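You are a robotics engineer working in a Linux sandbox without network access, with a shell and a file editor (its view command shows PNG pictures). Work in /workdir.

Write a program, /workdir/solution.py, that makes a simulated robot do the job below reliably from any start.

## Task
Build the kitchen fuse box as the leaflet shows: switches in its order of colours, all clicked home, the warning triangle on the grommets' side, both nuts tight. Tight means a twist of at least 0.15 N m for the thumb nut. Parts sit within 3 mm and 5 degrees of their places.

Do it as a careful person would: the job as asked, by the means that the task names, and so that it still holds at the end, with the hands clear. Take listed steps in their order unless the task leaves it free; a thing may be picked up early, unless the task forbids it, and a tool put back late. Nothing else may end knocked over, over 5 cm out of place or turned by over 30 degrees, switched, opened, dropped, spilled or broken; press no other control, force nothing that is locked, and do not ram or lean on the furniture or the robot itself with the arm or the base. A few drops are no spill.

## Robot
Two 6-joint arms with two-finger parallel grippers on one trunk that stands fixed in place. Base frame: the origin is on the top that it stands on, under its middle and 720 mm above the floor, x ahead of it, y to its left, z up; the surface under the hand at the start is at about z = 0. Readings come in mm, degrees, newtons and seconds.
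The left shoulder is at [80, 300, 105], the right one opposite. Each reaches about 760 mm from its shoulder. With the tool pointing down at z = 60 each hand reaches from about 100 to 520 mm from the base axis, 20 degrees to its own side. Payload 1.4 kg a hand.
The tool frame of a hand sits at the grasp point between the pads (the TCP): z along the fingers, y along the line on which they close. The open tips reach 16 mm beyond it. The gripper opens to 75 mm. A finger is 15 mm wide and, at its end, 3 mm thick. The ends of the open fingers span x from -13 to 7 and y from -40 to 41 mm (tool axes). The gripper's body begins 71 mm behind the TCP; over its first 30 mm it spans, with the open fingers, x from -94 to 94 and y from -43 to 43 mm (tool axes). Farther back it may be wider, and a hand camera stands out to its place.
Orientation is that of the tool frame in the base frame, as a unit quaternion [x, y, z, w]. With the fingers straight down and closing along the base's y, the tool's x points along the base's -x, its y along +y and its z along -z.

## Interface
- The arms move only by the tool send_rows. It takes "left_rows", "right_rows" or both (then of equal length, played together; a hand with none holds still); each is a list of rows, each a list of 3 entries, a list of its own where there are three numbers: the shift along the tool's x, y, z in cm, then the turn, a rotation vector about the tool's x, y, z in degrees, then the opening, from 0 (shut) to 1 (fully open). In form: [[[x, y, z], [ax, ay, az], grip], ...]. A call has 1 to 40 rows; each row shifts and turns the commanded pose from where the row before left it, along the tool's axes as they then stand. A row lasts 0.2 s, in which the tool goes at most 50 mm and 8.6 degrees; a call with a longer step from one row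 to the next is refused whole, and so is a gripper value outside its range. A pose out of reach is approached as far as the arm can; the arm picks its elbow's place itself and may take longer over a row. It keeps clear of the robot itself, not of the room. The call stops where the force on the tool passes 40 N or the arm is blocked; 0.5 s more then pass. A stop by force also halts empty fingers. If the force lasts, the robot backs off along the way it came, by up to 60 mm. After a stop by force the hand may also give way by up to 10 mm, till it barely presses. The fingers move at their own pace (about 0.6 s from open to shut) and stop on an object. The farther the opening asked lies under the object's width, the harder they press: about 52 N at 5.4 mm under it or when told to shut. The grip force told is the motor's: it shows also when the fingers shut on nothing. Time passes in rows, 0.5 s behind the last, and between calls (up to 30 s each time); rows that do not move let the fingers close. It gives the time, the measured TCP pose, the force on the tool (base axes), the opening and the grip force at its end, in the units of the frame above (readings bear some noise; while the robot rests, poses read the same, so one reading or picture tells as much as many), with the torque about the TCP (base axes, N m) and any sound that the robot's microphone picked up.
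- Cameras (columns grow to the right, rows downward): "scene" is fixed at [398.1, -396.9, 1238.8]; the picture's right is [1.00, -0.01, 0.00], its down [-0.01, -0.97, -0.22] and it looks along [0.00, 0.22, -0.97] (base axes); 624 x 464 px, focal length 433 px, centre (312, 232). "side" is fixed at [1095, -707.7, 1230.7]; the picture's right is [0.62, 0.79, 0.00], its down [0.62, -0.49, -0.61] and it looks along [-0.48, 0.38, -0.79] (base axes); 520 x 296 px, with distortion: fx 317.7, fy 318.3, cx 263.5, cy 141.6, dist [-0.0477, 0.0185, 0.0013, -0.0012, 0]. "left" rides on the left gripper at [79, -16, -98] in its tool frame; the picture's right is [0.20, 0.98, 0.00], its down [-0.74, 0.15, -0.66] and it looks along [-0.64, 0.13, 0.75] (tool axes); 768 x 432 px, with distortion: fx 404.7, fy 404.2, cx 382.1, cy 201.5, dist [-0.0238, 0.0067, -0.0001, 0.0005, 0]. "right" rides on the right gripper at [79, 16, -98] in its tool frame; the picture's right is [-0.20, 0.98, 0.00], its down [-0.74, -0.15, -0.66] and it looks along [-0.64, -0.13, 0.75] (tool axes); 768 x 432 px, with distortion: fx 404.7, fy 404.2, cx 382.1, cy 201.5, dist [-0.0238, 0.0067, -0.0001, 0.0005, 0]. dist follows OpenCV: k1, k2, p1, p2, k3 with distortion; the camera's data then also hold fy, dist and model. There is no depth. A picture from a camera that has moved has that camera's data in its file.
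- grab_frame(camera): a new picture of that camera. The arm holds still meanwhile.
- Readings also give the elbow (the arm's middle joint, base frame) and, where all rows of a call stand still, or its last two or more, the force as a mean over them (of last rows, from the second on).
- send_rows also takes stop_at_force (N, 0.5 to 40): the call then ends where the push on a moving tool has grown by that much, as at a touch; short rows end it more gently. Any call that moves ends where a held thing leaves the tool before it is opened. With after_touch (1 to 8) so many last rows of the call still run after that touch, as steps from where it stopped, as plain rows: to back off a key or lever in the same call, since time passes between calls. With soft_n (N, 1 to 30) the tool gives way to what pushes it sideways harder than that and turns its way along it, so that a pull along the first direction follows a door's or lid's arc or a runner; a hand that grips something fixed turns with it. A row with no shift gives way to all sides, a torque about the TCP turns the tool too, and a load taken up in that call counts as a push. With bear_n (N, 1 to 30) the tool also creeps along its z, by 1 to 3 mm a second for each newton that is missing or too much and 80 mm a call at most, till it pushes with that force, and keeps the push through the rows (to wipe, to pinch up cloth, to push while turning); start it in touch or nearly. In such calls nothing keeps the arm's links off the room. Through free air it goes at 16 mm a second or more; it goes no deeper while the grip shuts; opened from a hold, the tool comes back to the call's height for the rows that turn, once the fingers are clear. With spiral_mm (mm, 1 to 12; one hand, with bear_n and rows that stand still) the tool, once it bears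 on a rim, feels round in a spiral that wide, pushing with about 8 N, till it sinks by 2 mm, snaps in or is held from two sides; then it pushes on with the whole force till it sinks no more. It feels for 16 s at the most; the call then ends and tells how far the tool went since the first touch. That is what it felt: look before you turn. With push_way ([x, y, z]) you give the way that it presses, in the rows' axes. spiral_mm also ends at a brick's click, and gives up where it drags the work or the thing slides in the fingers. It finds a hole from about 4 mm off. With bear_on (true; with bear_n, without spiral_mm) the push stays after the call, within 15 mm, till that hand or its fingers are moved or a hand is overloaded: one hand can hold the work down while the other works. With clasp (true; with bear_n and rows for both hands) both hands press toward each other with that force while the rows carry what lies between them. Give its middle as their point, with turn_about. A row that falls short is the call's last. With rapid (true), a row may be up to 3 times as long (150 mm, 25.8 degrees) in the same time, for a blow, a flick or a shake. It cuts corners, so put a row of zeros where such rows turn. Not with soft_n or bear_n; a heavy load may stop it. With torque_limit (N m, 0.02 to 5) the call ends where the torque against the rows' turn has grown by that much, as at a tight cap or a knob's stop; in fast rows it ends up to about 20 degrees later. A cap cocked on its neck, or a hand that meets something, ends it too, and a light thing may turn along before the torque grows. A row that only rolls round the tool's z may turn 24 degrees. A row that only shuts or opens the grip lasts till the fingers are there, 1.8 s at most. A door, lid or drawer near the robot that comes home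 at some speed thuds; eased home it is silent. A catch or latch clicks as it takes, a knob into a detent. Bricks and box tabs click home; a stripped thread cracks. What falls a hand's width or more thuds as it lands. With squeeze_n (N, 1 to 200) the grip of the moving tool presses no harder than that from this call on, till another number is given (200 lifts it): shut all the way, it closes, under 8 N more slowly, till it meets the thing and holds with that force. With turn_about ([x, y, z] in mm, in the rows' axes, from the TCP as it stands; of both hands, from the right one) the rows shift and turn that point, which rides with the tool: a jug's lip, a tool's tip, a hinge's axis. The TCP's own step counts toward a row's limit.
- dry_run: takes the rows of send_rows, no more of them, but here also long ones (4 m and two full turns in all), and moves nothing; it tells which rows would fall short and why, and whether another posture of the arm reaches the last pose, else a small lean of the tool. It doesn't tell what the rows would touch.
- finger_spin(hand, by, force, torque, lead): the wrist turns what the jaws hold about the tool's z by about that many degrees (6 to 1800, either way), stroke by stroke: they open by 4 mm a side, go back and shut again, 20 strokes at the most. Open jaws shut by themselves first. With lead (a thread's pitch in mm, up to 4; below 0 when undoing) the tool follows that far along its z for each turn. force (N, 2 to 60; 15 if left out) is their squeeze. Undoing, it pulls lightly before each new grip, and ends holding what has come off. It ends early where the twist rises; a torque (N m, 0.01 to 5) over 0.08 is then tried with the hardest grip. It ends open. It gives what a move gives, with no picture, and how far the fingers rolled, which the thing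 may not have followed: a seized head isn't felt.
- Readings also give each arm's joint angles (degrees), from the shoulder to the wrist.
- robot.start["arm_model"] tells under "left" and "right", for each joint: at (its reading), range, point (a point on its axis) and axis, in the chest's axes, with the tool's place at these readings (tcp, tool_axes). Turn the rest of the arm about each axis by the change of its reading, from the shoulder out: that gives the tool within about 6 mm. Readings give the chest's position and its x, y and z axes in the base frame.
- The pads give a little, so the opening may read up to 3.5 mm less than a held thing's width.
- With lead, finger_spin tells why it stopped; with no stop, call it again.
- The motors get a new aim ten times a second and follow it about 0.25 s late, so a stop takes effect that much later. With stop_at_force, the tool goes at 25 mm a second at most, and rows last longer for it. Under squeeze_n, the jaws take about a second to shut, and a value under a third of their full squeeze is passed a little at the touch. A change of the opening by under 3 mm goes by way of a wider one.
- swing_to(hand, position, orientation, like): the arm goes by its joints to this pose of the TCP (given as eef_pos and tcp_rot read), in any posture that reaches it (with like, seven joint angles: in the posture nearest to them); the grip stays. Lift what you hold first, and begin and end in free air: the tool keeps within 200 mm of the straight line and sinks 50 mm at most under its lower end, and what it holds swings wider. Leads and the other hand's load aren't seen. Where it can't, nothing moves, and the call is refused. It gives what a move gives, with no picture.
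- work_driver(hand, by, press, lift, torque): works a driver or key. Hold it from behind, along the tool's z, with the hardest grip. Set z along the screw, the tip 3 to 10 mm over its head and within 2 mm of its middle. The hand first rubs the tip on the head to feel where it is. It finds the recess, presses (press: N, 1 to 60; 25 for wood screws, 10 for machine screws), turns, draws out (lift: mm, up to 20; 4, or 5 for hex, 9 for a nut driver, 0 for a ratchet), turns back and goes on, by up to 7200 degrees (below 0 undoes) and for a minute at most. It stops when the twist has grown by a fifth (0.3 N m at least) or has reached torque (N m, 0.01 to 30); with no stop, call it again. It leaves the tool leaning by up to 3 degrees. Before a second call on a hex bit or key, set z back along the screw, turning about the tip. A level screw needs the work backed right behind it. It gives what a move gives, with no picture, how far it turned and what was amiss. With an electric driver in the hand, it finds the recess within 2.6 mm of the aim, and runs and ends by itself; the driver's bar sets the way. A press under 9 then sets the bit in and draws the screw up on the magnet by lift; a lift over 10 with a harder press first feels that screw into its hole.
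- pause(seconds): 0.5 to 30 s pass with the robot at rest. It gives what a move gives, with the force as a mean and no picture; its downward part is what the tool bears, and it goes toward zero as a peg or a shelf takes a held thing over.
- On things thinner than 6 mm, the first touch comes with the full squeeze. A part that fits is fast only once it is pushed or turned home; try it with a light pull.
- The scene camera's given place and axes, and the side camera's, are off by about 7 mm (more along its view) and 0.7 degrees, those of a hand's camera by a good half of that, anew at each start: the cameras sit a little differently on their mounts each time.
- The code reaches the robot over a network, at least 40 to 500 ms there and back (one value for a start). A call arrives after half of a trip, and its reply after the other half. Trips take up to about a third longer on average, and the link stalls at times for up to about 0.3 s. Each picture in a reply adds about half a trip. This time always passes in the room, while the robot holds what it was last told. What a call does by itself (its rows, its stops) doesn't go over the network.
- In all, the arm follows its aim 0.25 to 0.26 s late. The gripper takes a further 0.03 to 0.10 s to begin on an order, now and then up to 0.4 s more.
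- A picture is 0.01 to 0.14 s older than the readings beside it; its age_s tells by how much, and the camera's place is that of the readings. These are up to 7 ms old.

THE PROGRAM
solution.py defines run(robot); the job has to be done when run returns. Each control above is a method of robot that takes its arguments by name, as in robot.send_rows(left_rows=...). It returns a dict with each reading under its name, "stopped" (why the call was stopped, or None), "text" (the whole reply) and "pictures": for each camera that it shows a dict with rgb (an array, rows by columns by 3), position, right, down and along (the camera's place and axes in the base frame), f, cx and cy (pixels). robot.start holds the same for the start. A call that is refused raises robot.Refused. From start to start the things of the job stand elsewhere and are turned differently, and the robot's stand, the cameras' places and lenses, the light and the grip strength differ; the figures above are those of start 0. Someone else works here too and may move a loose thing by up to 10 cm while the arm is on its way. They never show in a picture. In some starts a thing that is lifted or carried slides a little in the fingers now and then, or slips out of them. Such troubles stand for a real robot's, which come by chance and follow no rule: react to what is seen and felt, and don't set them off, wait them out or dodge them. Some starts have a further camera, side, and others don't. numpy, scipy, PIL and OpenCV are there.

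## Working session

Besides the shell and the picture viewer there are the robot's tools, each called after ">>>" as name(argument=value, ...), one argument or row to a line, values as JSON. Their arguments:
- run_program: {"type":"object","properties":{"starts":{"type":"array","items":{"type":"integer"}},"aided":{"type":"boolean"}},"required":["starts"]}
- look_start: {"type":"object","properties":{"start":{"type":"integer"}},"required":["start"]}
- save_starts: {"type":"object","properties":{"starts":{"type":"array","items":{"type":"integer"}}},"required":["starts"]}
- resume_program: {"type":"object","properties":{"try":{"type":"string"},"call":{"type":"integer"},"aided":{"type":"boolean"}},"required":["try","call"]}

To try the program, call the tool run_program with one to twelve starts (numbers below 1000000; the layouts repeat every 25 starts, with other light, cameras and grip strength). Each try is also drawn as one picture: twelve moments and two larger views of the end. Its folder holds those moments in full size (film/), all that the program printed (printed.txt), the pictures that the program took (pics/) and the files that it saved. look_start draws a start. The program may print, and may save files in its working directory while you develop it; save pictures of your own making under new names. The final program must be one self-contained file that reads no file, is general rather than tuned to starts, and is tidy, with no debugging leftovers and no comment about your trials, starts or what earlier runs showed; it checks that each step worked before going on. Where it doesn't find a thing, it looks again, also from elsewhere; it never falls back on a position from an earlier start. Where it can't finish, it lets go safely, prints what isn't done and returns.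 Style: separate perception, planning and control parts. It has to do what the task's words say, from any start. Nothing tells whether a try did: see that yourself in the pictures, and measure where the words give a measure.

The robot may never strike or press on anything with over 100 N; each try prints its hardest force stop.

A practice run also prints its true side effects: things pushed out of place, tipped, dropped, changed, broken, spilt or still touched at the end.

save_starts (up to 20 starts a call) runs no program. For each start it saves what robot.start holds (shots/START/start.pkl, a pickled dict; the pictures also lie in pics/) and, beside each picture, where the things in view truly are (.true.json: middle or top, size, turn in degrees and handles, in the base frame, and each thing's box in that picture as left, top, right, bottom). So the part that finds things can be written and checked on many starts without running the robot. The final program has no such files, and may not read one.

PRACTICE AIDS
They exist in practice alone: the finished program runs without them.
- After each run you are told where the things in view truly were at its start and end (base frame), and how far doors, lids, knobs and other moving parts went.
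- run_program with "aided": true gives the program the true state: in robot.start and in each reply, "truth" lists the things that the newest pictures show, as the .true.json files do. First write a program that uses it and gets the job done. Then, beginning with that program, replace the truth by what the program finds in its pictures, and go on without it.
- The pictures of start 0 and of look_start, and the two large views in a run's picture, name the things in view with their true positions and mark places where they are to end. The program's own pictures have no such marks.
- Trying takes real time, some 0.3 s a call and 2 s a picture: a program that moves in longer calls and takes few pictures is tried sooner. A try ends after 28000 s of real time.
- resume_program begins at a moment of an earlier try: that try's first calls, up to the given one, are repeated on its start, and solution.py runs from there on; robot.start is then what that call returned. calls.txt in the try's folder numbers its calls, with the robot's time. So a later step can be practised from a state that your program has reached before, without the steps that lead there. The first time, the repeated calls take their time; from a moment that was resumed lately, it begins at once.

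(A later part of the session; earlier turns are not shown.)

```bash
cd /workdir; ls runs | tail -3; ls runs/023* 2>/dev/null; cut -c1-200 runs/023*/printed.txt 2>/dev/null | tail -30
```

```text
021_start0
022_start0
023_start0
ck_15_594.bin
pics
printed.txt
solution.py
    sweep 176 twist 0.06 [60 t=1387] off  F [-0.3, -1.7, -0.9] w 23.7 
    settled 0.70 [64 t=1397] off  F [-0.2, 0.0, -0.8] w 37.5 
    sweep 176 twist 0.04 [67 t=1406] off  F [-0.5, 0.1, 0.5] w 24.0 
    [71 t=1414] fit thumb nut edges 0.87 of 89, colours 0.92 [ 0.34 -0.25 -1.28 -0.06 -0.13  0.07]  est-true [-1.8 -2.4  0.6] yaw 3.4 tilt 0
    settled 0.78 [72 t=1417] off  F [-1.9, -0.8, -1.0] w 37.8 
    sweep 168 twist 0.06 [75 t=1425] off  F [-1.5, -2.4, -1.1] w 24.0 
    settled 0.31 [79 t=1435] off  F [-1.6, -0.9, -1.0] w 37.7 
    sweep 168 twist 0.04 [82 t=1443] off  F [1.5, 1.0, -0.4] w 24.0 
    settled 0.40 [86 t=1453] off  F [-2.1, -1.3, -1.7] w 38.1 
    sweep 168 twist 0.02 [89 t=1461] off  F [-2.0, -2.8, 0.6] w 23.8 
    [93 t=1470] fit thumb nut edges 0.88 of 89, colours 0.91 [-0.13 -0.16 -1.44 -0.1  -0.05 -0.03]  est-true [-1.9 -2.4  0.3] yaw -58.7 tilt 0
    settled 0.33 [94 t=1472] off  F [-0.8, -1.1, -0.4] w 37.6 
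    sweep 168 twist 0.02 [97 t=1480] off  F [-1.4, -1.4, -0.5] w 23.4 
    settled 0.37 [101 t=1490] off  F [-2.0, -1.7, -2.0] w 37.6 
    sweep 168 twist 0.04 [104 t=1499] off  F [-1.7, -1.8, 0.4] w 24.2 
    settled 0.30 [108 t=1508] off  F [0.1, -1.6, -1.3] w 38.0 
    sweep 168 twist 0.04 [111 t=1517] off  F [-2.7, -1.2, 0.3] w 23.6 
    [115 t=1525] fit thumb nut edges 0.88 of 89, colours 0.93 [ 1.09 -0.41 -1.47  0.02 -0.17 -0.03]  est-true [-1.7 -2.6  0.8] yaw 58.4 tilt 0
    settled 0.53 [116 t=1527] off  F [-0.7, 0.2, 0.5] w 38.0 
    sweep 176 twist 0.28 [119 t=1535] off  F [0.0, -2.0, 0.4] w 23.6 
    settled 0.58 [124 t=1547] off  F [-0.5, 0.1, -1.5] w 37.4 
    sweep 176 twist 0.20 [127 t=1555] off  F [-1.9, -1.2, -0.7] w 23.7 
    settled 0.30 [131 t=1565] off  F [0.8, -0.3, -0.4] w 37.8 
    sweep 176 twist 0.18 [134 t=1574] off  F [-2.7, -2.6, 0.3] w 23.7 
    [138 t=1582] fit thumb nut edges 0.87 of 89, colours 0.92 [ 0.26 -0.03 -0.18 -0.03 -0.12 -0.02]  est-true [-1.6 -2.7  0.6] yaw -14.7 tilt 0
    settled 0.24 [139 t=1584] off  F [-0.4, 0.0, -0.3] w 37.7 
    sweep 176 twist 0.16 [142 t=1593] off  F [-0.2, -1.4, 0.1] w 23.4 
    settled 0.70 [146 t=1603] off  F [0.1, 0.9, 0.7] w 37.6 
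    sweep 176 twist 0.06 [149 t=1612] off  F [-1.0, 0.5, -1.1] w 23.7 
    settled 0.52 [153 t=1622] off  F [-1.8, -1.7, -1.1] w 37.7 
```

```bash
cd /workdir; cut -c1-200 runs/023*/printed.txt | head -40; ls runs/023_start0/pics | grep png | tr '\n' ' '; free -m
```

```text
[0 t=0] === seat 15 thumb nut wall 1 robot 0
  [0 t=0] take thumb nut [ 185. -523.    9.] right slant 11 width 24 at [-2.06  0.75 22.29]
    [3 t=1254] fit box edges 1.00 of 22, colours 0.91 [ 2.8   0.89 -1.92 -0.04 -0.4  -0.2 ]  
    [3 t=1254] fit thumb nut edges 0.63 of 84, colours 0.79 [-3.38  1.33 -0.19  0.03  0.21 -0.77]  est-true [-2.3  1.9  0.1] yaw -74.3 tilt 0
    [6 t=1258] fit thumb nut edges 0.58 of 90, colours 0.74 [-1.   -0.95 -0.19  0.04  0.26 -0.73]  est-true [-2.9  1.   0.1] yaw -75.0 tilt 0
    settled 0.54 [6 t=1258] off  F [0.1, 1.1, -1.5] w 37.0 
    settled 0.85 [8 t=1263] off  F [0.5, -0.2, -0.4] w 37.0 
  [9 t=1264] width 23.5
  [9 t=1264] insert
    straight [10 t=1266] off [ 426.87 -211.18  -76.73   -0.26    0.04  -13.42] F [-0.2, -0.4, -0.2] w 23.5 
    [13 t=1275] fit thumb nut edges 0.81 of 73, colours 0.93 [ 1.63 -0.5  -0.96 -0.58 -1.1   0.08]  est-true [-1.8 -2.5 -0.5] yaw -75.0 tilt 2
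    straight [14 t=1277] off [ -0.76  -0.    15.15   0.1    0.21 116.13] F [-3.5, -1.5, -3.1] w 23.5 
    [15 t=1277] fit thumb nut edges 0.80 of 73, colours 0.92 [ 0.22 -0.11 -0.22 -0.09 -0.06  0.05]  est-true [-2.3 -1.9 -0.4] yaw -74.7 tilt 1
    settled 0.71 [17 t=1281] off [  0.02   0.36  15.4    0.09  -0.18 115.69] F [2.5, 1.5, 0.7] w 23.5 
    straight [18 t=1283] off [  0.78   0.22   6.96  -0.15  -0.11 115.92] F [2.8, 0.6, 1.7] w 23.8 
    push 3 [19 t=1285] off [  0.26  -0.3    6.76  -0.21  -0.08 115.92] F [3.4, 1.4, 5.4] w 23.8 
    sweep 160 twist 0.02 [21 t=1292] off [ -0.72  -0.7    6.62  -0.47   0.24 -36.07] F [1.5, 1.7, 0.6] w 23.8 
    push -4 [22 t=1293] off [ -1.52  -0.93   6.99  -0.5    0.39 -36.01] F [-0.4, -1.1, -5.0] w 23.8 
    push 0 [23 t=1295] off [ -1.23  -0.84   6.54  -0.55   0.32 -36.04] F [1.1, 0.5, -0.3] w 23.8 
    [27 t=1303] fit thumb nut edges 0.89 of 89, colours 0.92 [ 2.32 -1.96  0.74  0.62  0.22  0.1 ]  est-true [-2.2 -1.8 -0.1] yaw -75.7 tilt 0
    settled 0.25 [28 t=1305] off  F [-0.1, -0.1, -0.3] w 37.6 
    sweep 168 twist 0.06 [31 t=1313] off  F [-0.9, -2.3, -0.3] w 24.1 
    settled 0.29 [35 t=1323] off  F [-0.4, -0.4, -0.8] w 38.0 
    sweep 168 twist 0.04 [38 t=1332] off  F [-0.9, -0.6, 1.1] w 23.7 
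    settled 1.04 [42 t=1342] off  F [1.0, 0.1, 0.9] w 37.7 
    sweep 168 twist 0.05 [45 t=1350] off  F [-1.5, -1.9, -0.7] w 23.8 
    [49 t=1358] fit thumb nut edges 0.86 of 89, colours 0.92 [ 1.11 -0.55 -0.97  0.06 -0.22  0.02]  est-true [-1.9 -2.3  0.9] yaw 41.3 tilt 0
    settled 0.53 [50 t=1360] off  F [-0.3, 0.0, -0.2] w 37.9 
    sweep 176 twist 0.07 [53 t=1369] off  F [-2.0, -1.5, -1.0] w 24.3 
    settled 0.70 [57 t=1379] off  F [-1.1, -0.8, -1.3] w 38.0 
    sweep 176 twist 0.06 [60 t=1387] off  F [-0.3, -1.7, -0.9] w 23.7 
    settled 0.70 [64 t=1397] off  F [-0.2, 0.0, -0.8] w 37.5 
    sweep 176 twist 0.04 [67 t=1406] off  F [-0.5, 0.1, 0.5] w 24.0 
    [71 t=1414] fit thumb nut edges 0.87 of 89, colours 0.92 [ 0.34 -0.25 -1.28 -0.06 -0.13  0.07]  est-true [-1.8 -2.4  0.6] yaw 3.4 tilt 0
    settled 0.78 [72 t=1417] off  F [-1.9, -0.8, -1.0] w 37.8 
    sweep 168 twist 0.06 [75 t=1425] off  F [-1.5, -2.4, -1.1] w 24.0 
    settled 0.31 [79 t=1435] off  F [-1.6, -0.9, -1.0] w 37.7 
    sweep 168 twist 0.04 [82 t=1443] off  F [1.5, 1.0, -0.4] w 24.0 
    settled 0.40 [86 t=1453] off  F [-2.1, -1.3, -1.7] w 38.1 
    sweep 168 twist 0.02 [89 t=1461] off  F [-2.0, -2.8, 0.6] w 23.8 
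658_right.png 661_right.png 664_right.png 671_right.png 673_right.png 685_right.png 708_right.png 731_right.png 754_right.png 776_right.png 800_right.png                total        used        free      shared  buff/cache   available
Mem:            3987         357        3650          13         198        3630
Swap:              0           0           0
```

```bash
cd /workdir; ls; wc -l src/*.py dev/*.py
```

```text
dev
pics
runs
shots
solution.py
src
start0
view
    13 src/00_head.py
   227 src/10_geometry.py
    82 src/15_kinematics.py
   192 src/20_models.py
   172 src/25_kit.py
   248 src/30_views.py
   256 src/35_fitting.py
   106 src/40_world.py
   170 src/45_space.py
    48 src/46_looking.py
   234 src/47_transfer.py
   171 src/50_arm.py
   232 src/60_skills.py
    33 src/70_job.py
    14 dev/aim.py
    59 dev/ba.py
    29 dev/base.py
    21 dev/cam.py
     6 dev/ck.py
    22 dev/core.py
    52 dev/crop.py
    63 dev/dims.py
     8 dev/env.py
    40 dev/fitkin.py
    27 dev/kin.py
    56 dev/lib.py
    13 dev/maps.py
     8 dev/mont.py
    91 dev/pmodels.py
     8 dev/rec.py
    25 dev/replay.py
   129 dev/sfm.py
     7 dev/sfm2.py
    12 dev/show.py
    15 dev/t1.py
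    15 dev/t10.py
    36 dev/t11.py
    11 dev/t12.py
    36 dev/t13.py
    30 dev/t2.py
    27 dev/t3.py
    20 dev/t4.py
    22 dev/t5.py
    11 dev/t6.py
    29 dev/t7.py
    10 dev/t8.py
    24 dev/t9.py
    21 dev/tdiag.py
    45 dev/tp.py
    25 dev/x1.py
     7 dev/x2.py
    34 dev/x3.py
    34 dev/x4.py
    79 dev/x_dev.py
    75 dev/x_h.py
    19 dev/x_rec.py
  3499 total
```

```bash
cd /workdir; cat src/00_head.py src/10_geometry.py src/15_kinematics.py src/20_models.py
```

```text
"""Builds the kitchen fuse box of the leaflet with a two-armed robot.

Lengths are in mm and angles in degrees unless told otherwise. Poses are 4 x 4 matrices, twists are
(shift in mm, rotation vector in radians).
"""
import functools
import itertools

import cv2
import numpy as np
from scipy.sparse.csgraph import dijkstra
from scipy.spatial.transform import Rotation


# ======================================================================================================
# Geometry
# ======================================================================================================


def turn(axis, degrees):
    """Pose that turns about an axis through the origin; the axis is 'x', 'y', 'z' or a vector."""
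    direction = np.eye(3)['xyz'.index(axis)] if isinstance(axis, str) else unit(axis)
    return from_twist(np.r_[0, 0, 0, direction * np.radians(degrees)])


def shift(x=0.0, y=0.0, z=0.0):
    pose = np.eye(4)
    pose[:3, 3] = x, y, z
    return pose


def planar(x, y, yaw, z=0.0):
    return shift(x, y, z) @ turn('z', yaw)


def yaw_of(pose):
    return float(np.degrees(np.arctan2(pose[1, 0], pose[0, 0])))


def unit(vector):
    vector = np.asarray(vector, float)
    return vector / np.maximum(np.linalg.norm(vector, axis=-1, keepdims=True), 1e-12)


def inverse(pose):
    result = np.eye(4)
    result[:3, :3] = pose[:3, :3].T
    result[:3, 3] = -pose[:3, :3].T @ pose[:3, 3]
    return result


def apply(pose, points):
    """Points as a pose places them; an array of poses gives an array of point sets."""
    offset = pose[:3, 3] if pose.ndim == 2 else pose[..., None, :3, 3]
    return np.asarray(points, float) @ pose[..., :3, :3].swapaxes(-1, -2) + offset


def from_twist(twist):
    pose = np.eye(4)
    pose[:3, :3] = cv2.Rodrigues(np.array(twist[3:], float))[0]
    pose[:3, 3] = twist[:3]
    return pose


def to_twist(pose):
    return np.r_[pose[:3, 3], Rotation.from_matrix(pose[:3, :3]).as_rotvec()]


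def gap(a, b):
    """Distance and angle between two poses."""
    cosine = (np.trace(a[:3, :3].T @ b[:3, :3]) - 1) / 2
    return float(np.linalg.norm(a[:3, 3] - b[:3, 3])), float(np.degrees(np.arccos(np.clip(cosine, -1, 1))))


def about(point, pose):
    """The same turn, about an axis through a point."""
    return shift(*point) @ pose @ shift(*np.negative(point))


def adjoint(pose):
    """Matrix that takes a twist in the pose's own frame to the frame that the pose is given in."""
    result = np.zeros((6, 6))
    result[:3, :3] = result[3:, 3:] = pose[:3, :3]
    result[:3, 3:] = np.cross(pose[:3, 3], pose[:3, :3].T).T
    return result


def frame(axes, origin):
    """Pose from three nearly orthogonal axes, given as rows."""
    u, _, v = np.linalg.svd(np.array(axes, float).T)
    pose = shift(*origin)
    pose[:3, :3] = u @ v
    return pose


DOWN = turn('y', 180)


class Solid:
    """Convex body between two polygons with equally many corners."""

    def __init__(self, low, high, colour, smooth=False, sharp=True):
        count = len(low)
        self.corners = np.vstack([low, high]).astype(float)
        self.colour = np.array(colour, float)
        ring = np.arange(count)
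        after = (ring + 1) % count
        faces = [ring, ring + count] + [np.array([i, j, j + count, i + count]) for i, j in zip(ring, after)]
        middle = self.corners.mean(0)
        normals = []
        for face in faces:
            points = self.corners[face] - middle
            normal = unit(np.cross(points, np.roll(points, -1, 0)).sum(0))
            normals.append(normal * np.sign(normal @ points.mean(0)))
        self.normals = np.array(normals)
        self.offsets = (self.corners @ self.normals.T).max(0)
        self.faces = faces
        self.decal = np.linalg.norm(self.corners[:count] - self.corners[count:], axis=1).max() < 0.2
        # An edge is (corner, corner, face, face, shows only as an outline).
        self.edges = [(i + count, j + count, 1, i + 2, False) for i, j in zip(ring, after)] if sharp else []
        if sharp and not self.decal:
            self.edges += [(i, j, 0, i + 2, False) for i, j in zip(ring, after)]
            self.edges += [(j, j + count, i + 2, j + 2, smooth) for i, j in zip(ring, after)]


def prism(axis, outline, start, end, colour, **style):
    """Outline, given in the other two axes, drawn out along an axis."""
    index = 'xyz'.index(axis)
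    outline = np.array(outline, float)
    return Solid(np.insert(outline, index, start, 1), np.insert(outline, index, end, 1), colour, **style)


def rectangle(us, vs):
    return [(us[0], vs[0]), (us[1], vs[0]), (us[1], vs[1]), (us[0], vs[1])]


def block(xs, ys, zs, colour, **style):
    return prism('z', rectangle(xs, ys), *zs, colour, **style)


def cylinder(centre, radius, span, colour, axis='z', sides=12):
    angles = (np.arange(sides) + 0.5) * 2 * np.pi / sides
    radius = radius * 2 / (1 + np.cos(np.pi / sides))
    return prism(axis, centre + radius * np.c_[np.cos(angles), np.sin(angles)], *span, colour, smooth=True)


def both(half):
    return -half, half


class Shape:
    """A set of solids, with sample points along its edges and on its faces."""

    def __init__(self, solids, pitch=3.0):
        self.solids = solids
        self.pitch = pitch
        self.normals = np.vstack([s.normals for s in solids])
        self.offsets = np.concatenate([s.offsets for s in solids])
        sizes = [len(s.normals) for s in solids]
        self.starts = np.r_[0, np.cumsum(sizes)[:-1]]
        self.colours = np.repeat([s.colour for s in solids], sizes, 0)
        self.corners = np.vstack([s.corners for s in solids])
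        self.low, self.high = self.corners.min(0), self.corners.max(0)
        self.middle = (self.low + self.high) / 2
        self.radius = float(np.linalg.norm(self.high - self.middle))
        self.bounds = np.array([[s.corners.min(0), s.corners.max(0)] for s in solids])

    def edges(self):
        """Points on the edges, with direction, the normals of both faces and the outline flag."""
        rows = []
        for solid in self.solids:
            for i, j, f, g, smooth in solid.edges:
                a, b = solid.corners[i], solid.corners[j]
                count = max(1, round(np.linalg.norm(b - a) / self.pitch))
                rows += [np.r_[a + (b - a) * (k + 0.5) / count, unit(b - a), solid.normals[f], solid.normals[g], smooth]
                         for k in range(count)]
        rows = np.array(rows).reshape(-1, 13)
        rows = rows[self.distance(rows[:, :3]) > -0.12]
        return rows[:, :3], rows[:, 3:6], rows[:, 6:9], rows[:, 9:12], rows[:, 12] > 0

    def skin(self):
        """Evenly spread points on the surface, the corners among them."""
        pitch = max(6.0, self.radius / 9)
        points = [self.corners]
        for solid in self.solids:
            for a, b, c, d in (solid.corners[face] for face in solid.faces if len(face) == 4):
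                u, v = (np.linspace(0, 1, int(np.linalg.norm(end - a) / pitch) + 2) for end in (b, d))
                u, v = (w.reshape(-1, 1) for w in np.meshgrid(u, v))
                points.append((1 - v) * (a + u * (b - a)) + v * (d + u * (c - d)))
        points = np.vstack(points)
        points = points[np.argsort(-np.abs((points - self.middle) / (self.high - self.low)).sum(1), kind='stable')]
        return points[np.unique(np.rint(points / pitch), axis=0, return_index=True)[1]]

    def _planes(self):
        """The bounding planes of the solids that have volume, in one array for each number of faces."""
        groups = {}
        for solid in self.solids:
            if not solid.decal:
                groups.setdefault(len(solid.normals), []).append(np.c_[solid.normals, -solid.offsets])
        return [np.array(group, np.float32) for group in groups.values()]

    def distance(self, points):
        """Signed distance of points from the shape; a little too small near edges."""
        columns = np.vstack([points.T, np.ones(len(points))], dtype=np.float32)
        return np.min([(planes @ columns).max(1).min(0) for planes in self._planes], 0)

    def cast(self, origin, rays):
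        """For each ray the distance to the first hit (inf for none) and the face that is hit."""
        depth = np.full(len(rays), np.inf)
        face = np.zeros(len(rays), int)
        centres = self.bounds.mean(1) - origin
        radii = np.linalg.norm(self.bounds[:, 1] - self.bounds[:, 0], axis=1) / 2
        near = (centres ** 2).sum(1) - (rays @ centres.T) ** 2 < radii ** 2
        for solid, start, passing in zip(self.solids, self.starts, near.T):
            which = np.flatnonzero(passing)
            if not len(which):
                continue
            slope = rays[which] @ solid.normals.T
            slope[slope == 0] = 1e-12
            reach = (solid.offsets - solid.normals @ origin) / slope
            entries = np.where(slope < 0, reach, -np.inf)
            entry = entries.max(1)
            hit = (entry < np.where(slope > 0, reach, np.inf).min(1)) & (entry > 0) & (entry < depth[which])
            depth[which[hit]] = entry[hit]
            face[which[hit]] = start + entries[hit].argmax(1)
        return depth, face

class Thing:
    """A shape at a pose."""

    def __init__(self, shape, pose):
        self.shape, self.pose = shape, pose

    @property
    def middle(self):
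        return apply(self.pose, self.shape.middle)



class Kinematics:
    """One arm's geometry: a turret, three parallel joints and two wrist joints whose axes meet."""

    USED = [0, 1, 3, 4, 5, 6]

    def __init__(self, start, side):
        model = start['arm_model'][side]
        chest = frame(start['chest axes'], start['chest position'])
        self.side = side
        self.home = np.array(model['at'], float)[self.USED]
        self.limits = np.array(model['range'], float)[self.USED]
        self.points = apply(chest, np.array(model['point'])[self.USED])
        self.axes = unit(np.array(model['axis'])[self.USED] @ chest[:3, :3].T)
        self.tool = chest @ frame(model['tool_axes'], model['tcp'])
        self.base = self.points[0] * [1, 1, 0]
        along = np.linalg.lstsq(np.c_[self.axes[4], -self.axes[5]], self.points[5] - self.points[4], rcond=None)[0]
        self.wrist = self.points[4] + along[0] * self.axes[4]
        self.radial = np.cross(self.axes[1], self.axes[0])
        self.screws = np.zeros((6, 4, 4))
        self.screws[:, :3, :3], self.screws[:, :3, 3] = np.cross(np.eye(3), self.axes[:, None]), np.cross(self.points, self.axes)

    def chain(self, joints):
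        """Tool poses, points on the joint axes and the axes, for an array of postures."""
        angles = np.radians(np.asarray(joints, float) - self.home)[..., None, None]
        motions = np.eye(4) + np.sin(angles) * self.screws + (1 - np.cos(angles)) * (self.screws @ self.screws)
        for index in range(1, 6):
            motions[..., index, :, :] = motions[..., index - 1, :, :] @ motions[..., index, :, :]
        points, axes = (motions[..., :3, :3] @ vectors[..., None] for vectors in (self.points, self.axes))
        return motions[..., 5, :, :] @ self.tool, points[..., 0] + motions[..., :3, 3], axes[..., 0]

    def forward(self, joints):
        return self.chain(joints)[0]

    def jacobian(self, joints):
        """Twist of the tool in its own frame for each degree of each joint."""
        tool, points, axes = self.chain(joints)
        rotation = tool[:3, :3].T
        return np.radians(np.vstack([rotation @ np.cross(axes, tool[:3, 3] - points).T, rotation @ axes.T]))

    def solve(self, poses):
        """Postures for an array of tool poses, with the elbow up; NaN where there is none."""
        def angle(axis, a, b):
            return np.arctan2((np.cross(a, b) * axis).sum(-1), (a * b).sum(-1) - (a * axis).sum(-1) * (b * axis).sum(-1))

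        def rotated(axis, by, vector):
            by = by[..., None]
            parallel = (vector * axis).sum(-1, keepdims=True) * axis
            return parallel + (vector - parallel) * np.cos(by) + np.cross(axis, vector) * np.sin(by)

        def flat(vector):
            return vector @ self.radial + 1j * (vector @ up)

        up, pitch, yaw, roll = self.axes[[0, 1, 4, 5]]
        motion = np.asarray(poses) @ inverse(self.tool)
        wrist = motion[..., :3, :3] @ self.wrist + motion[..., :3, 3] - self.base
        first = angle(up, self.wrist - self.base, wrist)
        wrist, new_roll, rolled = (rotated(up, -first, v) for v in (wrist, motion[..., :3, :3] @ roll, motion[..., :3, :3] @ yaw))
        new_yaw = unit(np.cross(new_roll, pitch)) * np.sign(np.cross(roll, pitch) @ yaw)
        bend = angle(pitch, yaw, new_yaw)
        fifth = angle(new_yaw, rotated(pitch, bend, roll), new_roll)
        sixth = angle(new_roll, new_yaw, rolled)
        upper, fore = flat(self.points[2] - self.points[1]), flat(self.points[3] - self.points[2])
        goal = flat(wrist + self.base - self.points[1]) + flat(self.points[3] - self.wrist) * np.exp(-1j * bend)
        cosine = (abs(goal) ** 2 - abs(upper) ** 2 - abs(fore) ** 2) / (2 * abs(upper * fore))
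        third = np.arccos(np.where(np.abs(cosine) < 1, cosine, np.nan)) + np.angle(fore / upper)
        second = np.angle(upper + fore * np.exp(-1j * np.nan_to_num(third))) - np.angle(goal)
        steps = np.stack([first, second, third, bend - second - third, fifth, sixth], -1)
        return (self.home + np.degrees(steps) + 180) % 360 - 180

    def leeway(self, joints):
        """Degrees left to the nearest joint limit; negative where there is no posture."""
        return np.nan_to_num(np.minimum(joints - self.limits[:, 0], self.limits[:, 1] - joints).min(-1), nan=-90)

    def weight(self, joints):
        """Rough torque of the arm's own weight on each joint, in N m."""
        tool, points, axes = self.chain(joints)
        masses = np.array([1.0, 0.9, 0.4, 0.4, 0.8])
        centres = np.array([points[1:3].mean(0), points[2:4].mean(0), points[4], points[5], apply(tool, [-44, 0, -100])])
        torques = np.einsum('mjk,jk->mj', np.cross(centres[:, None] - points, [0, 0, -9.81e-3]), axes)
        return masses @ np.tril(torques, 1)

# ======================================================================================================
# Models of the parts and of the hand
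#
# A part's origin is the middle of its underside. In the box's frame x runs along the rail, from the
# main switch to the last breaker, and y points from the grommets to the bars.
# ======================================================================================================

WOOD = (190, 155, 120)
DARK_WOOD = (135, 108, 84)
WHITE = (250, 240, 236)
GREY = (190, 186, 191)
STEEL = (105, 102, 104)
SLATE = (88, 86, 94)
BLACK = (48, 46, 47)
PITCH_BLACK = (12, 11, 11)
GLASS = (143, 127, 110)
BRASS = (160, 118, 50)
COPPER = (135, 66, 33)
TEAL = (55, 155, 162)
RED = (215, 48, 42)
ORANGE = (262, 132, 50)
YELLOW = (262, 200, 55)
GREEN = (85, 165, 88)
DEEP_GREEN = (45, 105, 45)
BLUE = (60, 103, 205)
DEEP_BLUE = (28, 60, 145)
PURPLE = (126, 73, 180)

FLOOR = 15.0
RAIL = 18.6
WALL_TOP = 36.0
POCKETS = ((-25.0, 64.0), (55.0, 64.0))
NOTCHES = ((-55.0, -83.5), (0.0, -83.5))
STUDS = ((-85.0, 64.0), (85.0, -64.0))
STUD_TOP = 99.0
SHOULDER = 48.0
NOSE_TOP = 72.5
SOCKET_Y = -35.1
COVER_TOP = 51.0
COLLAR_TOP = 67.5
NUT_HEIGHT = 18.0
STAND_SLOPE = 33.5


def decal(xs, ys, height, colour):
    return block(xs, ys, (height, height + 0.1), colour)


def base_shape():
    span = (FLOOR, WALL_TOP)
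    solids = [block(both(113), both(94.5), (0, 12), DARK_WOOD), block(both(105), both(85), (12, FLOOR), GREY),
              block(both(105), (82, 85), span, GREY), block(both(90.5), both(11.8), (FLOOR, FLOOR + 1), STEEL)]
    cuts = [-105] + [x + side for x, _ in NOTCHES for side in both(12.6)] + [105]
    solids += [block(cuts[i:i + 2], (-85, -82), span, GREY) for i in (0, 2, 4)]
    for side in (-1, 1):
        stop = [(side * x, z) for x, z in ((90.5, FLOOR), (98.3, FLOOR), (98.3, 45), (92.2, 45), (90.5, 40))]
        solids += [block((side * 102, side * 105), both(85), span, GREY), prism('y', stop, *both(21), BLACK),
                   block(both(90.5), (side * 11.8, side * 18), (FLOOR, 22.2), STEEL)]
    for centre in STUDS:
        solids += [cylinder(centre, 6.1, (FLOOR, 85), GREY), cylinder(centre, 2.6, (85, STUD_TOP), BRASS, sides=8)]
    for (x, y), colour in zip(POCKETS, (DEEP_BLUE, DEEP_GREEN)):
        solids.append(decal((x - 30.7, x + 30.7), (y - 7.8, y + 7.8), FLOOR, colour))
        for side in (-1, 1):
            solids += [block((x - 32.7, x + 32.7), (y + side * 7.8, y + side * 9.8), (FLOOR, 21), GREY),
                       block((x + side * 30.7, x + side * 32.7), (y - 7.8, y + 7.8), (FLOOR, 21), GREY)]
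    return Shape(solids, 4)


def module_body(poles):
    xs = both(9 * poles - 0.3)
    solids = [block(xs, both(41), (6, SHOULDER), WHITE), block(xs, (-41, -18), (0, 6), WHITE), block(xs, (18, 41), (0, 6), WHITE)]
    for x in 18 * (np.arange(poles) - (poles - 1) / 2):
        solids += [cylinder((x, y), 3.6, (SHOULDER, SHOULDER + 0.1), SLATE, sides=8) for y in (-27.6, 32.1)]
        solids.append(decal((x - 4.5, x + 4.5), (SOCKET_Y - 2.6, SOCKET_Y + 2.6), SHOULDER, STEEL))
    return solids


def switch_shape(colour, poles=1):
    half = 9 * poles - 0.3
    return Shape(module_body(poles) + [
        block(both(half), both(22.5), (SHOULDER, NOSE_TOP), WHITE),
        decal(both(half - 0.5), (15.5, 21.4), NOSE_TOP, colour),
        decal(both(half - 1.8), (-18.7, -1), NOSE_TOP, BLACK),
        block(both(half - 1.8), (-17, -8.5), (NOSE_TOP, 79.5), colour)])


def surge_base_shape():
    solids = module_body(1)
    for side in (-1, 1):
        clip = [(side * y, z) for y, z in ((19.5, SHOULDER), (22.7, SHOULDER), (22.7, 57), (21, 57), (19.5, 53.5))]
        solids += [prism('x', clip, *both(8.7), WHITE), decal(both(3), (side * 9, side * 11), SHOULDER, COPPER)]
    return Shape(solids)


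def cartridge_shape():
    return Shape([block(both(8.5), both(19), (0, 24), TEAL), decal(both(4.1), both(5.1), 24, WHITE)], 2)


def bar_shape(colour):
    screws = [cylinder((9 * (i - 2.5), 0), 2.8, (22.2, 22.3), GREY, sides=8) for i in range(6)]
    return Shape([block(both(30), both(7), (0, 16), colour), block(both(27), both(3.9), (16, 22.2), BRASS)] + screws, 2)


def grommet_shape():
    cheeks = [block(both(15.9), (side * 2.05, side * 6.45), (0, 20.3), BLACK) for side in (-1, 1)]
    return Shape(cheeks + [block(both(11.8), both(2.05), (0, 20.3), BLACK)], 2)


def comb_shape():
    tooth = np.array([(-3, 8.8), (3, 8.8), (3, 1.8), (1.1, 0), (-1.1, 0), (-3, 1.8)])
    teeth = [prism('y', tooth + (18 * (i - 2.5), 0), *both(0.7), COPPER) for i in range(6)]
    return Shape([block(both(52.7), both(4.6), (8.8, 13.5), SLATE), block(both(9.8), both(4.8), (13.5, 25.6), SLATE)] + teeth, 2)


def cover_shape():
    top, inner = (COVER_TOP - 2, COVER_TOP), (90.2, 23.8)
    solids = [prism('z', [(-58, -78), (-25.5, -78), (-41.8, -49)], COVER_TOP, COVER_TOP + 0.1, YELLOW)]
    solids += [cylinder(centre, 4, (COVER_TOP, COVER_TOP + 0.1), STEEL) for centre in STUDS]
    for side in (-1, 1):
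        solids += [block(both(104.8), (side * inner[1], side * 85), top, WHITE),
                   block((side * inner[0], side * 104.8), both(inner[1]), top, WHITE),
                   block(both(104.8), (side * 82.5, side * 85), (0, top[0]), WHITE),
                   block((side * 102.3, side * 104.8), both(85), (0, top[0]), WHITE),
                   block(both(93.6), (side * inner[1], side * 27.2), (COVER_TOP, COLLAR_TOP), WHITE),
                   block((side * inner[0], side * 93.6), both(inner[1]), (COVER_TOP, COLLAR_TOP), WHITE)]
    return Shape(solids, 4)


def nut_shape():
    return Shape([cylinder((0, 0), 12, (6.8, NUT_HEIGHT), BLACK, sides=20), cylinder((0, 0), 8, (0, 6.8), BLACK),
                  cylinder((0, 0), 3.1, (NUT_HEIGHT, NUT_HEIGHT + 0.1), PITCH_BLACK)], 2)


def window_shape():
    return Shape([block(both(94.6), both(27.1), (4.5, 6.7), GLASS), block(both(19.2), both(5.1), (6.7, 17.5), GREY)])


def holder_shape():
    return Shape([block(both(59), both(14), (0, 12), WOOD), decal(both(52), both(2), 12, PITCH_BLACK)])


def stand_shape(width, length):
    """A leaflet on its sloping stand; the origin is the middle of its lower edge and it rises along y."""
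    depth, height = length * np.cos(np.radians(STAND_SLOPE)), length * np.sin(np.radians(STAND_SLOPE))
    return Shape([prism('x', [(0, 0), (depth, height), (depth, height + 4), (-2, 4)], *both(width / 2), WHITE),
                  prism('x', [(6, 0), (depth, 0), (depth, height - 4)], *both(width / 2 - 8), WHITE, sharp=False)], 8)


def rod(start, end, radius):
    """A round bar between two points, as a thing."""
    along = unit(end - start)
    across = unit(np.cross(along, [0.3, 0.9, 0.1]))
    shape = Shape([cylinder((0, 0), radius, (0, np.linalg.norm(end - start)), SLATE, sides=8)])
    return Thing(shape, frame([across, np.cross(along, across), along], start))


# A finger's sections in the tool's frame: z, its back and front edge's x, and its inner and outer face's distance from the pad.
FINGER = np.array([(-66.9, -81.2, 6.3, 3, 26), (-48.7, -62.6, 6.4, 3.1, 22.7), (-7.6, -24.8, 6.6, 0.3, 5.7),
                   (4.8, -13.9, 6.6, -0.2, 4.2), (14.8, -4.5, 6.7, -0.2, 2.1)])
TIP = 15.7
PAD = np.array([0.0, 0.0, 11.5])
FINGERTIP = np.array([1.0, 0.0, TIP])
FULL_OPENING = 75.3


@functools.lru_cache(maxsize=200)
def hand_shape(opening):
    """Fingers and gripper body in the tool's frame, the pads this far apart."""
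    solids = [block((-94, 9), both(opening / 2 + 36), (-100, -64), BLACK, sharp=False)]
    for side in (-1, 1):
        rings = [[(x, side * (opening / 2 + y), z) for x, y in rectangle((back, front), (inner, outer))]
                 for z, back, front, inner, outer in FINGER]
        solids += [Solid(b, a, BLACK, sharp=b[0][2] > -40) for a, b in zip(rings, rings[1:])]
    return Shape(solids)


@functools.lru_cache(maxsize=200)
def hand_hull(opening, pitch=3.0):
    """Balls (x, y, z, radius) that cover the hand and its camera, with more room to spare away from the tips."""
    balls = [(88, y, -108, 27) for y in both(17)] + [(45, 0, -120, 25), (-44, 0, -125, 42), (-44, 0, -195, 65)]
    balls += [(x, y, -80, 19) for x in np.linspace(-80, -4, 5) for y in np.linspace(-34, 34, 4)]
    z = TIP
    while z > FINGER[0, 0] - 5:
        back, front, inner, outer = (np.interp(z, FINGER[:, 0], column) for column in FINGER.T[1:])
        step = pitch + (16 - z) / 10
        spare = np.clip((4 - z) * 0.07, 0, 4)
        balls += [(x, side * (opening / 2 + y), z, spare) for side in (-1, 1) for y in (max(inner, spare), outer)
                  for x in np.linspace(back, front, int((front - back) / step) + 2)]
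        z -= step
    return np.array(balls)
```

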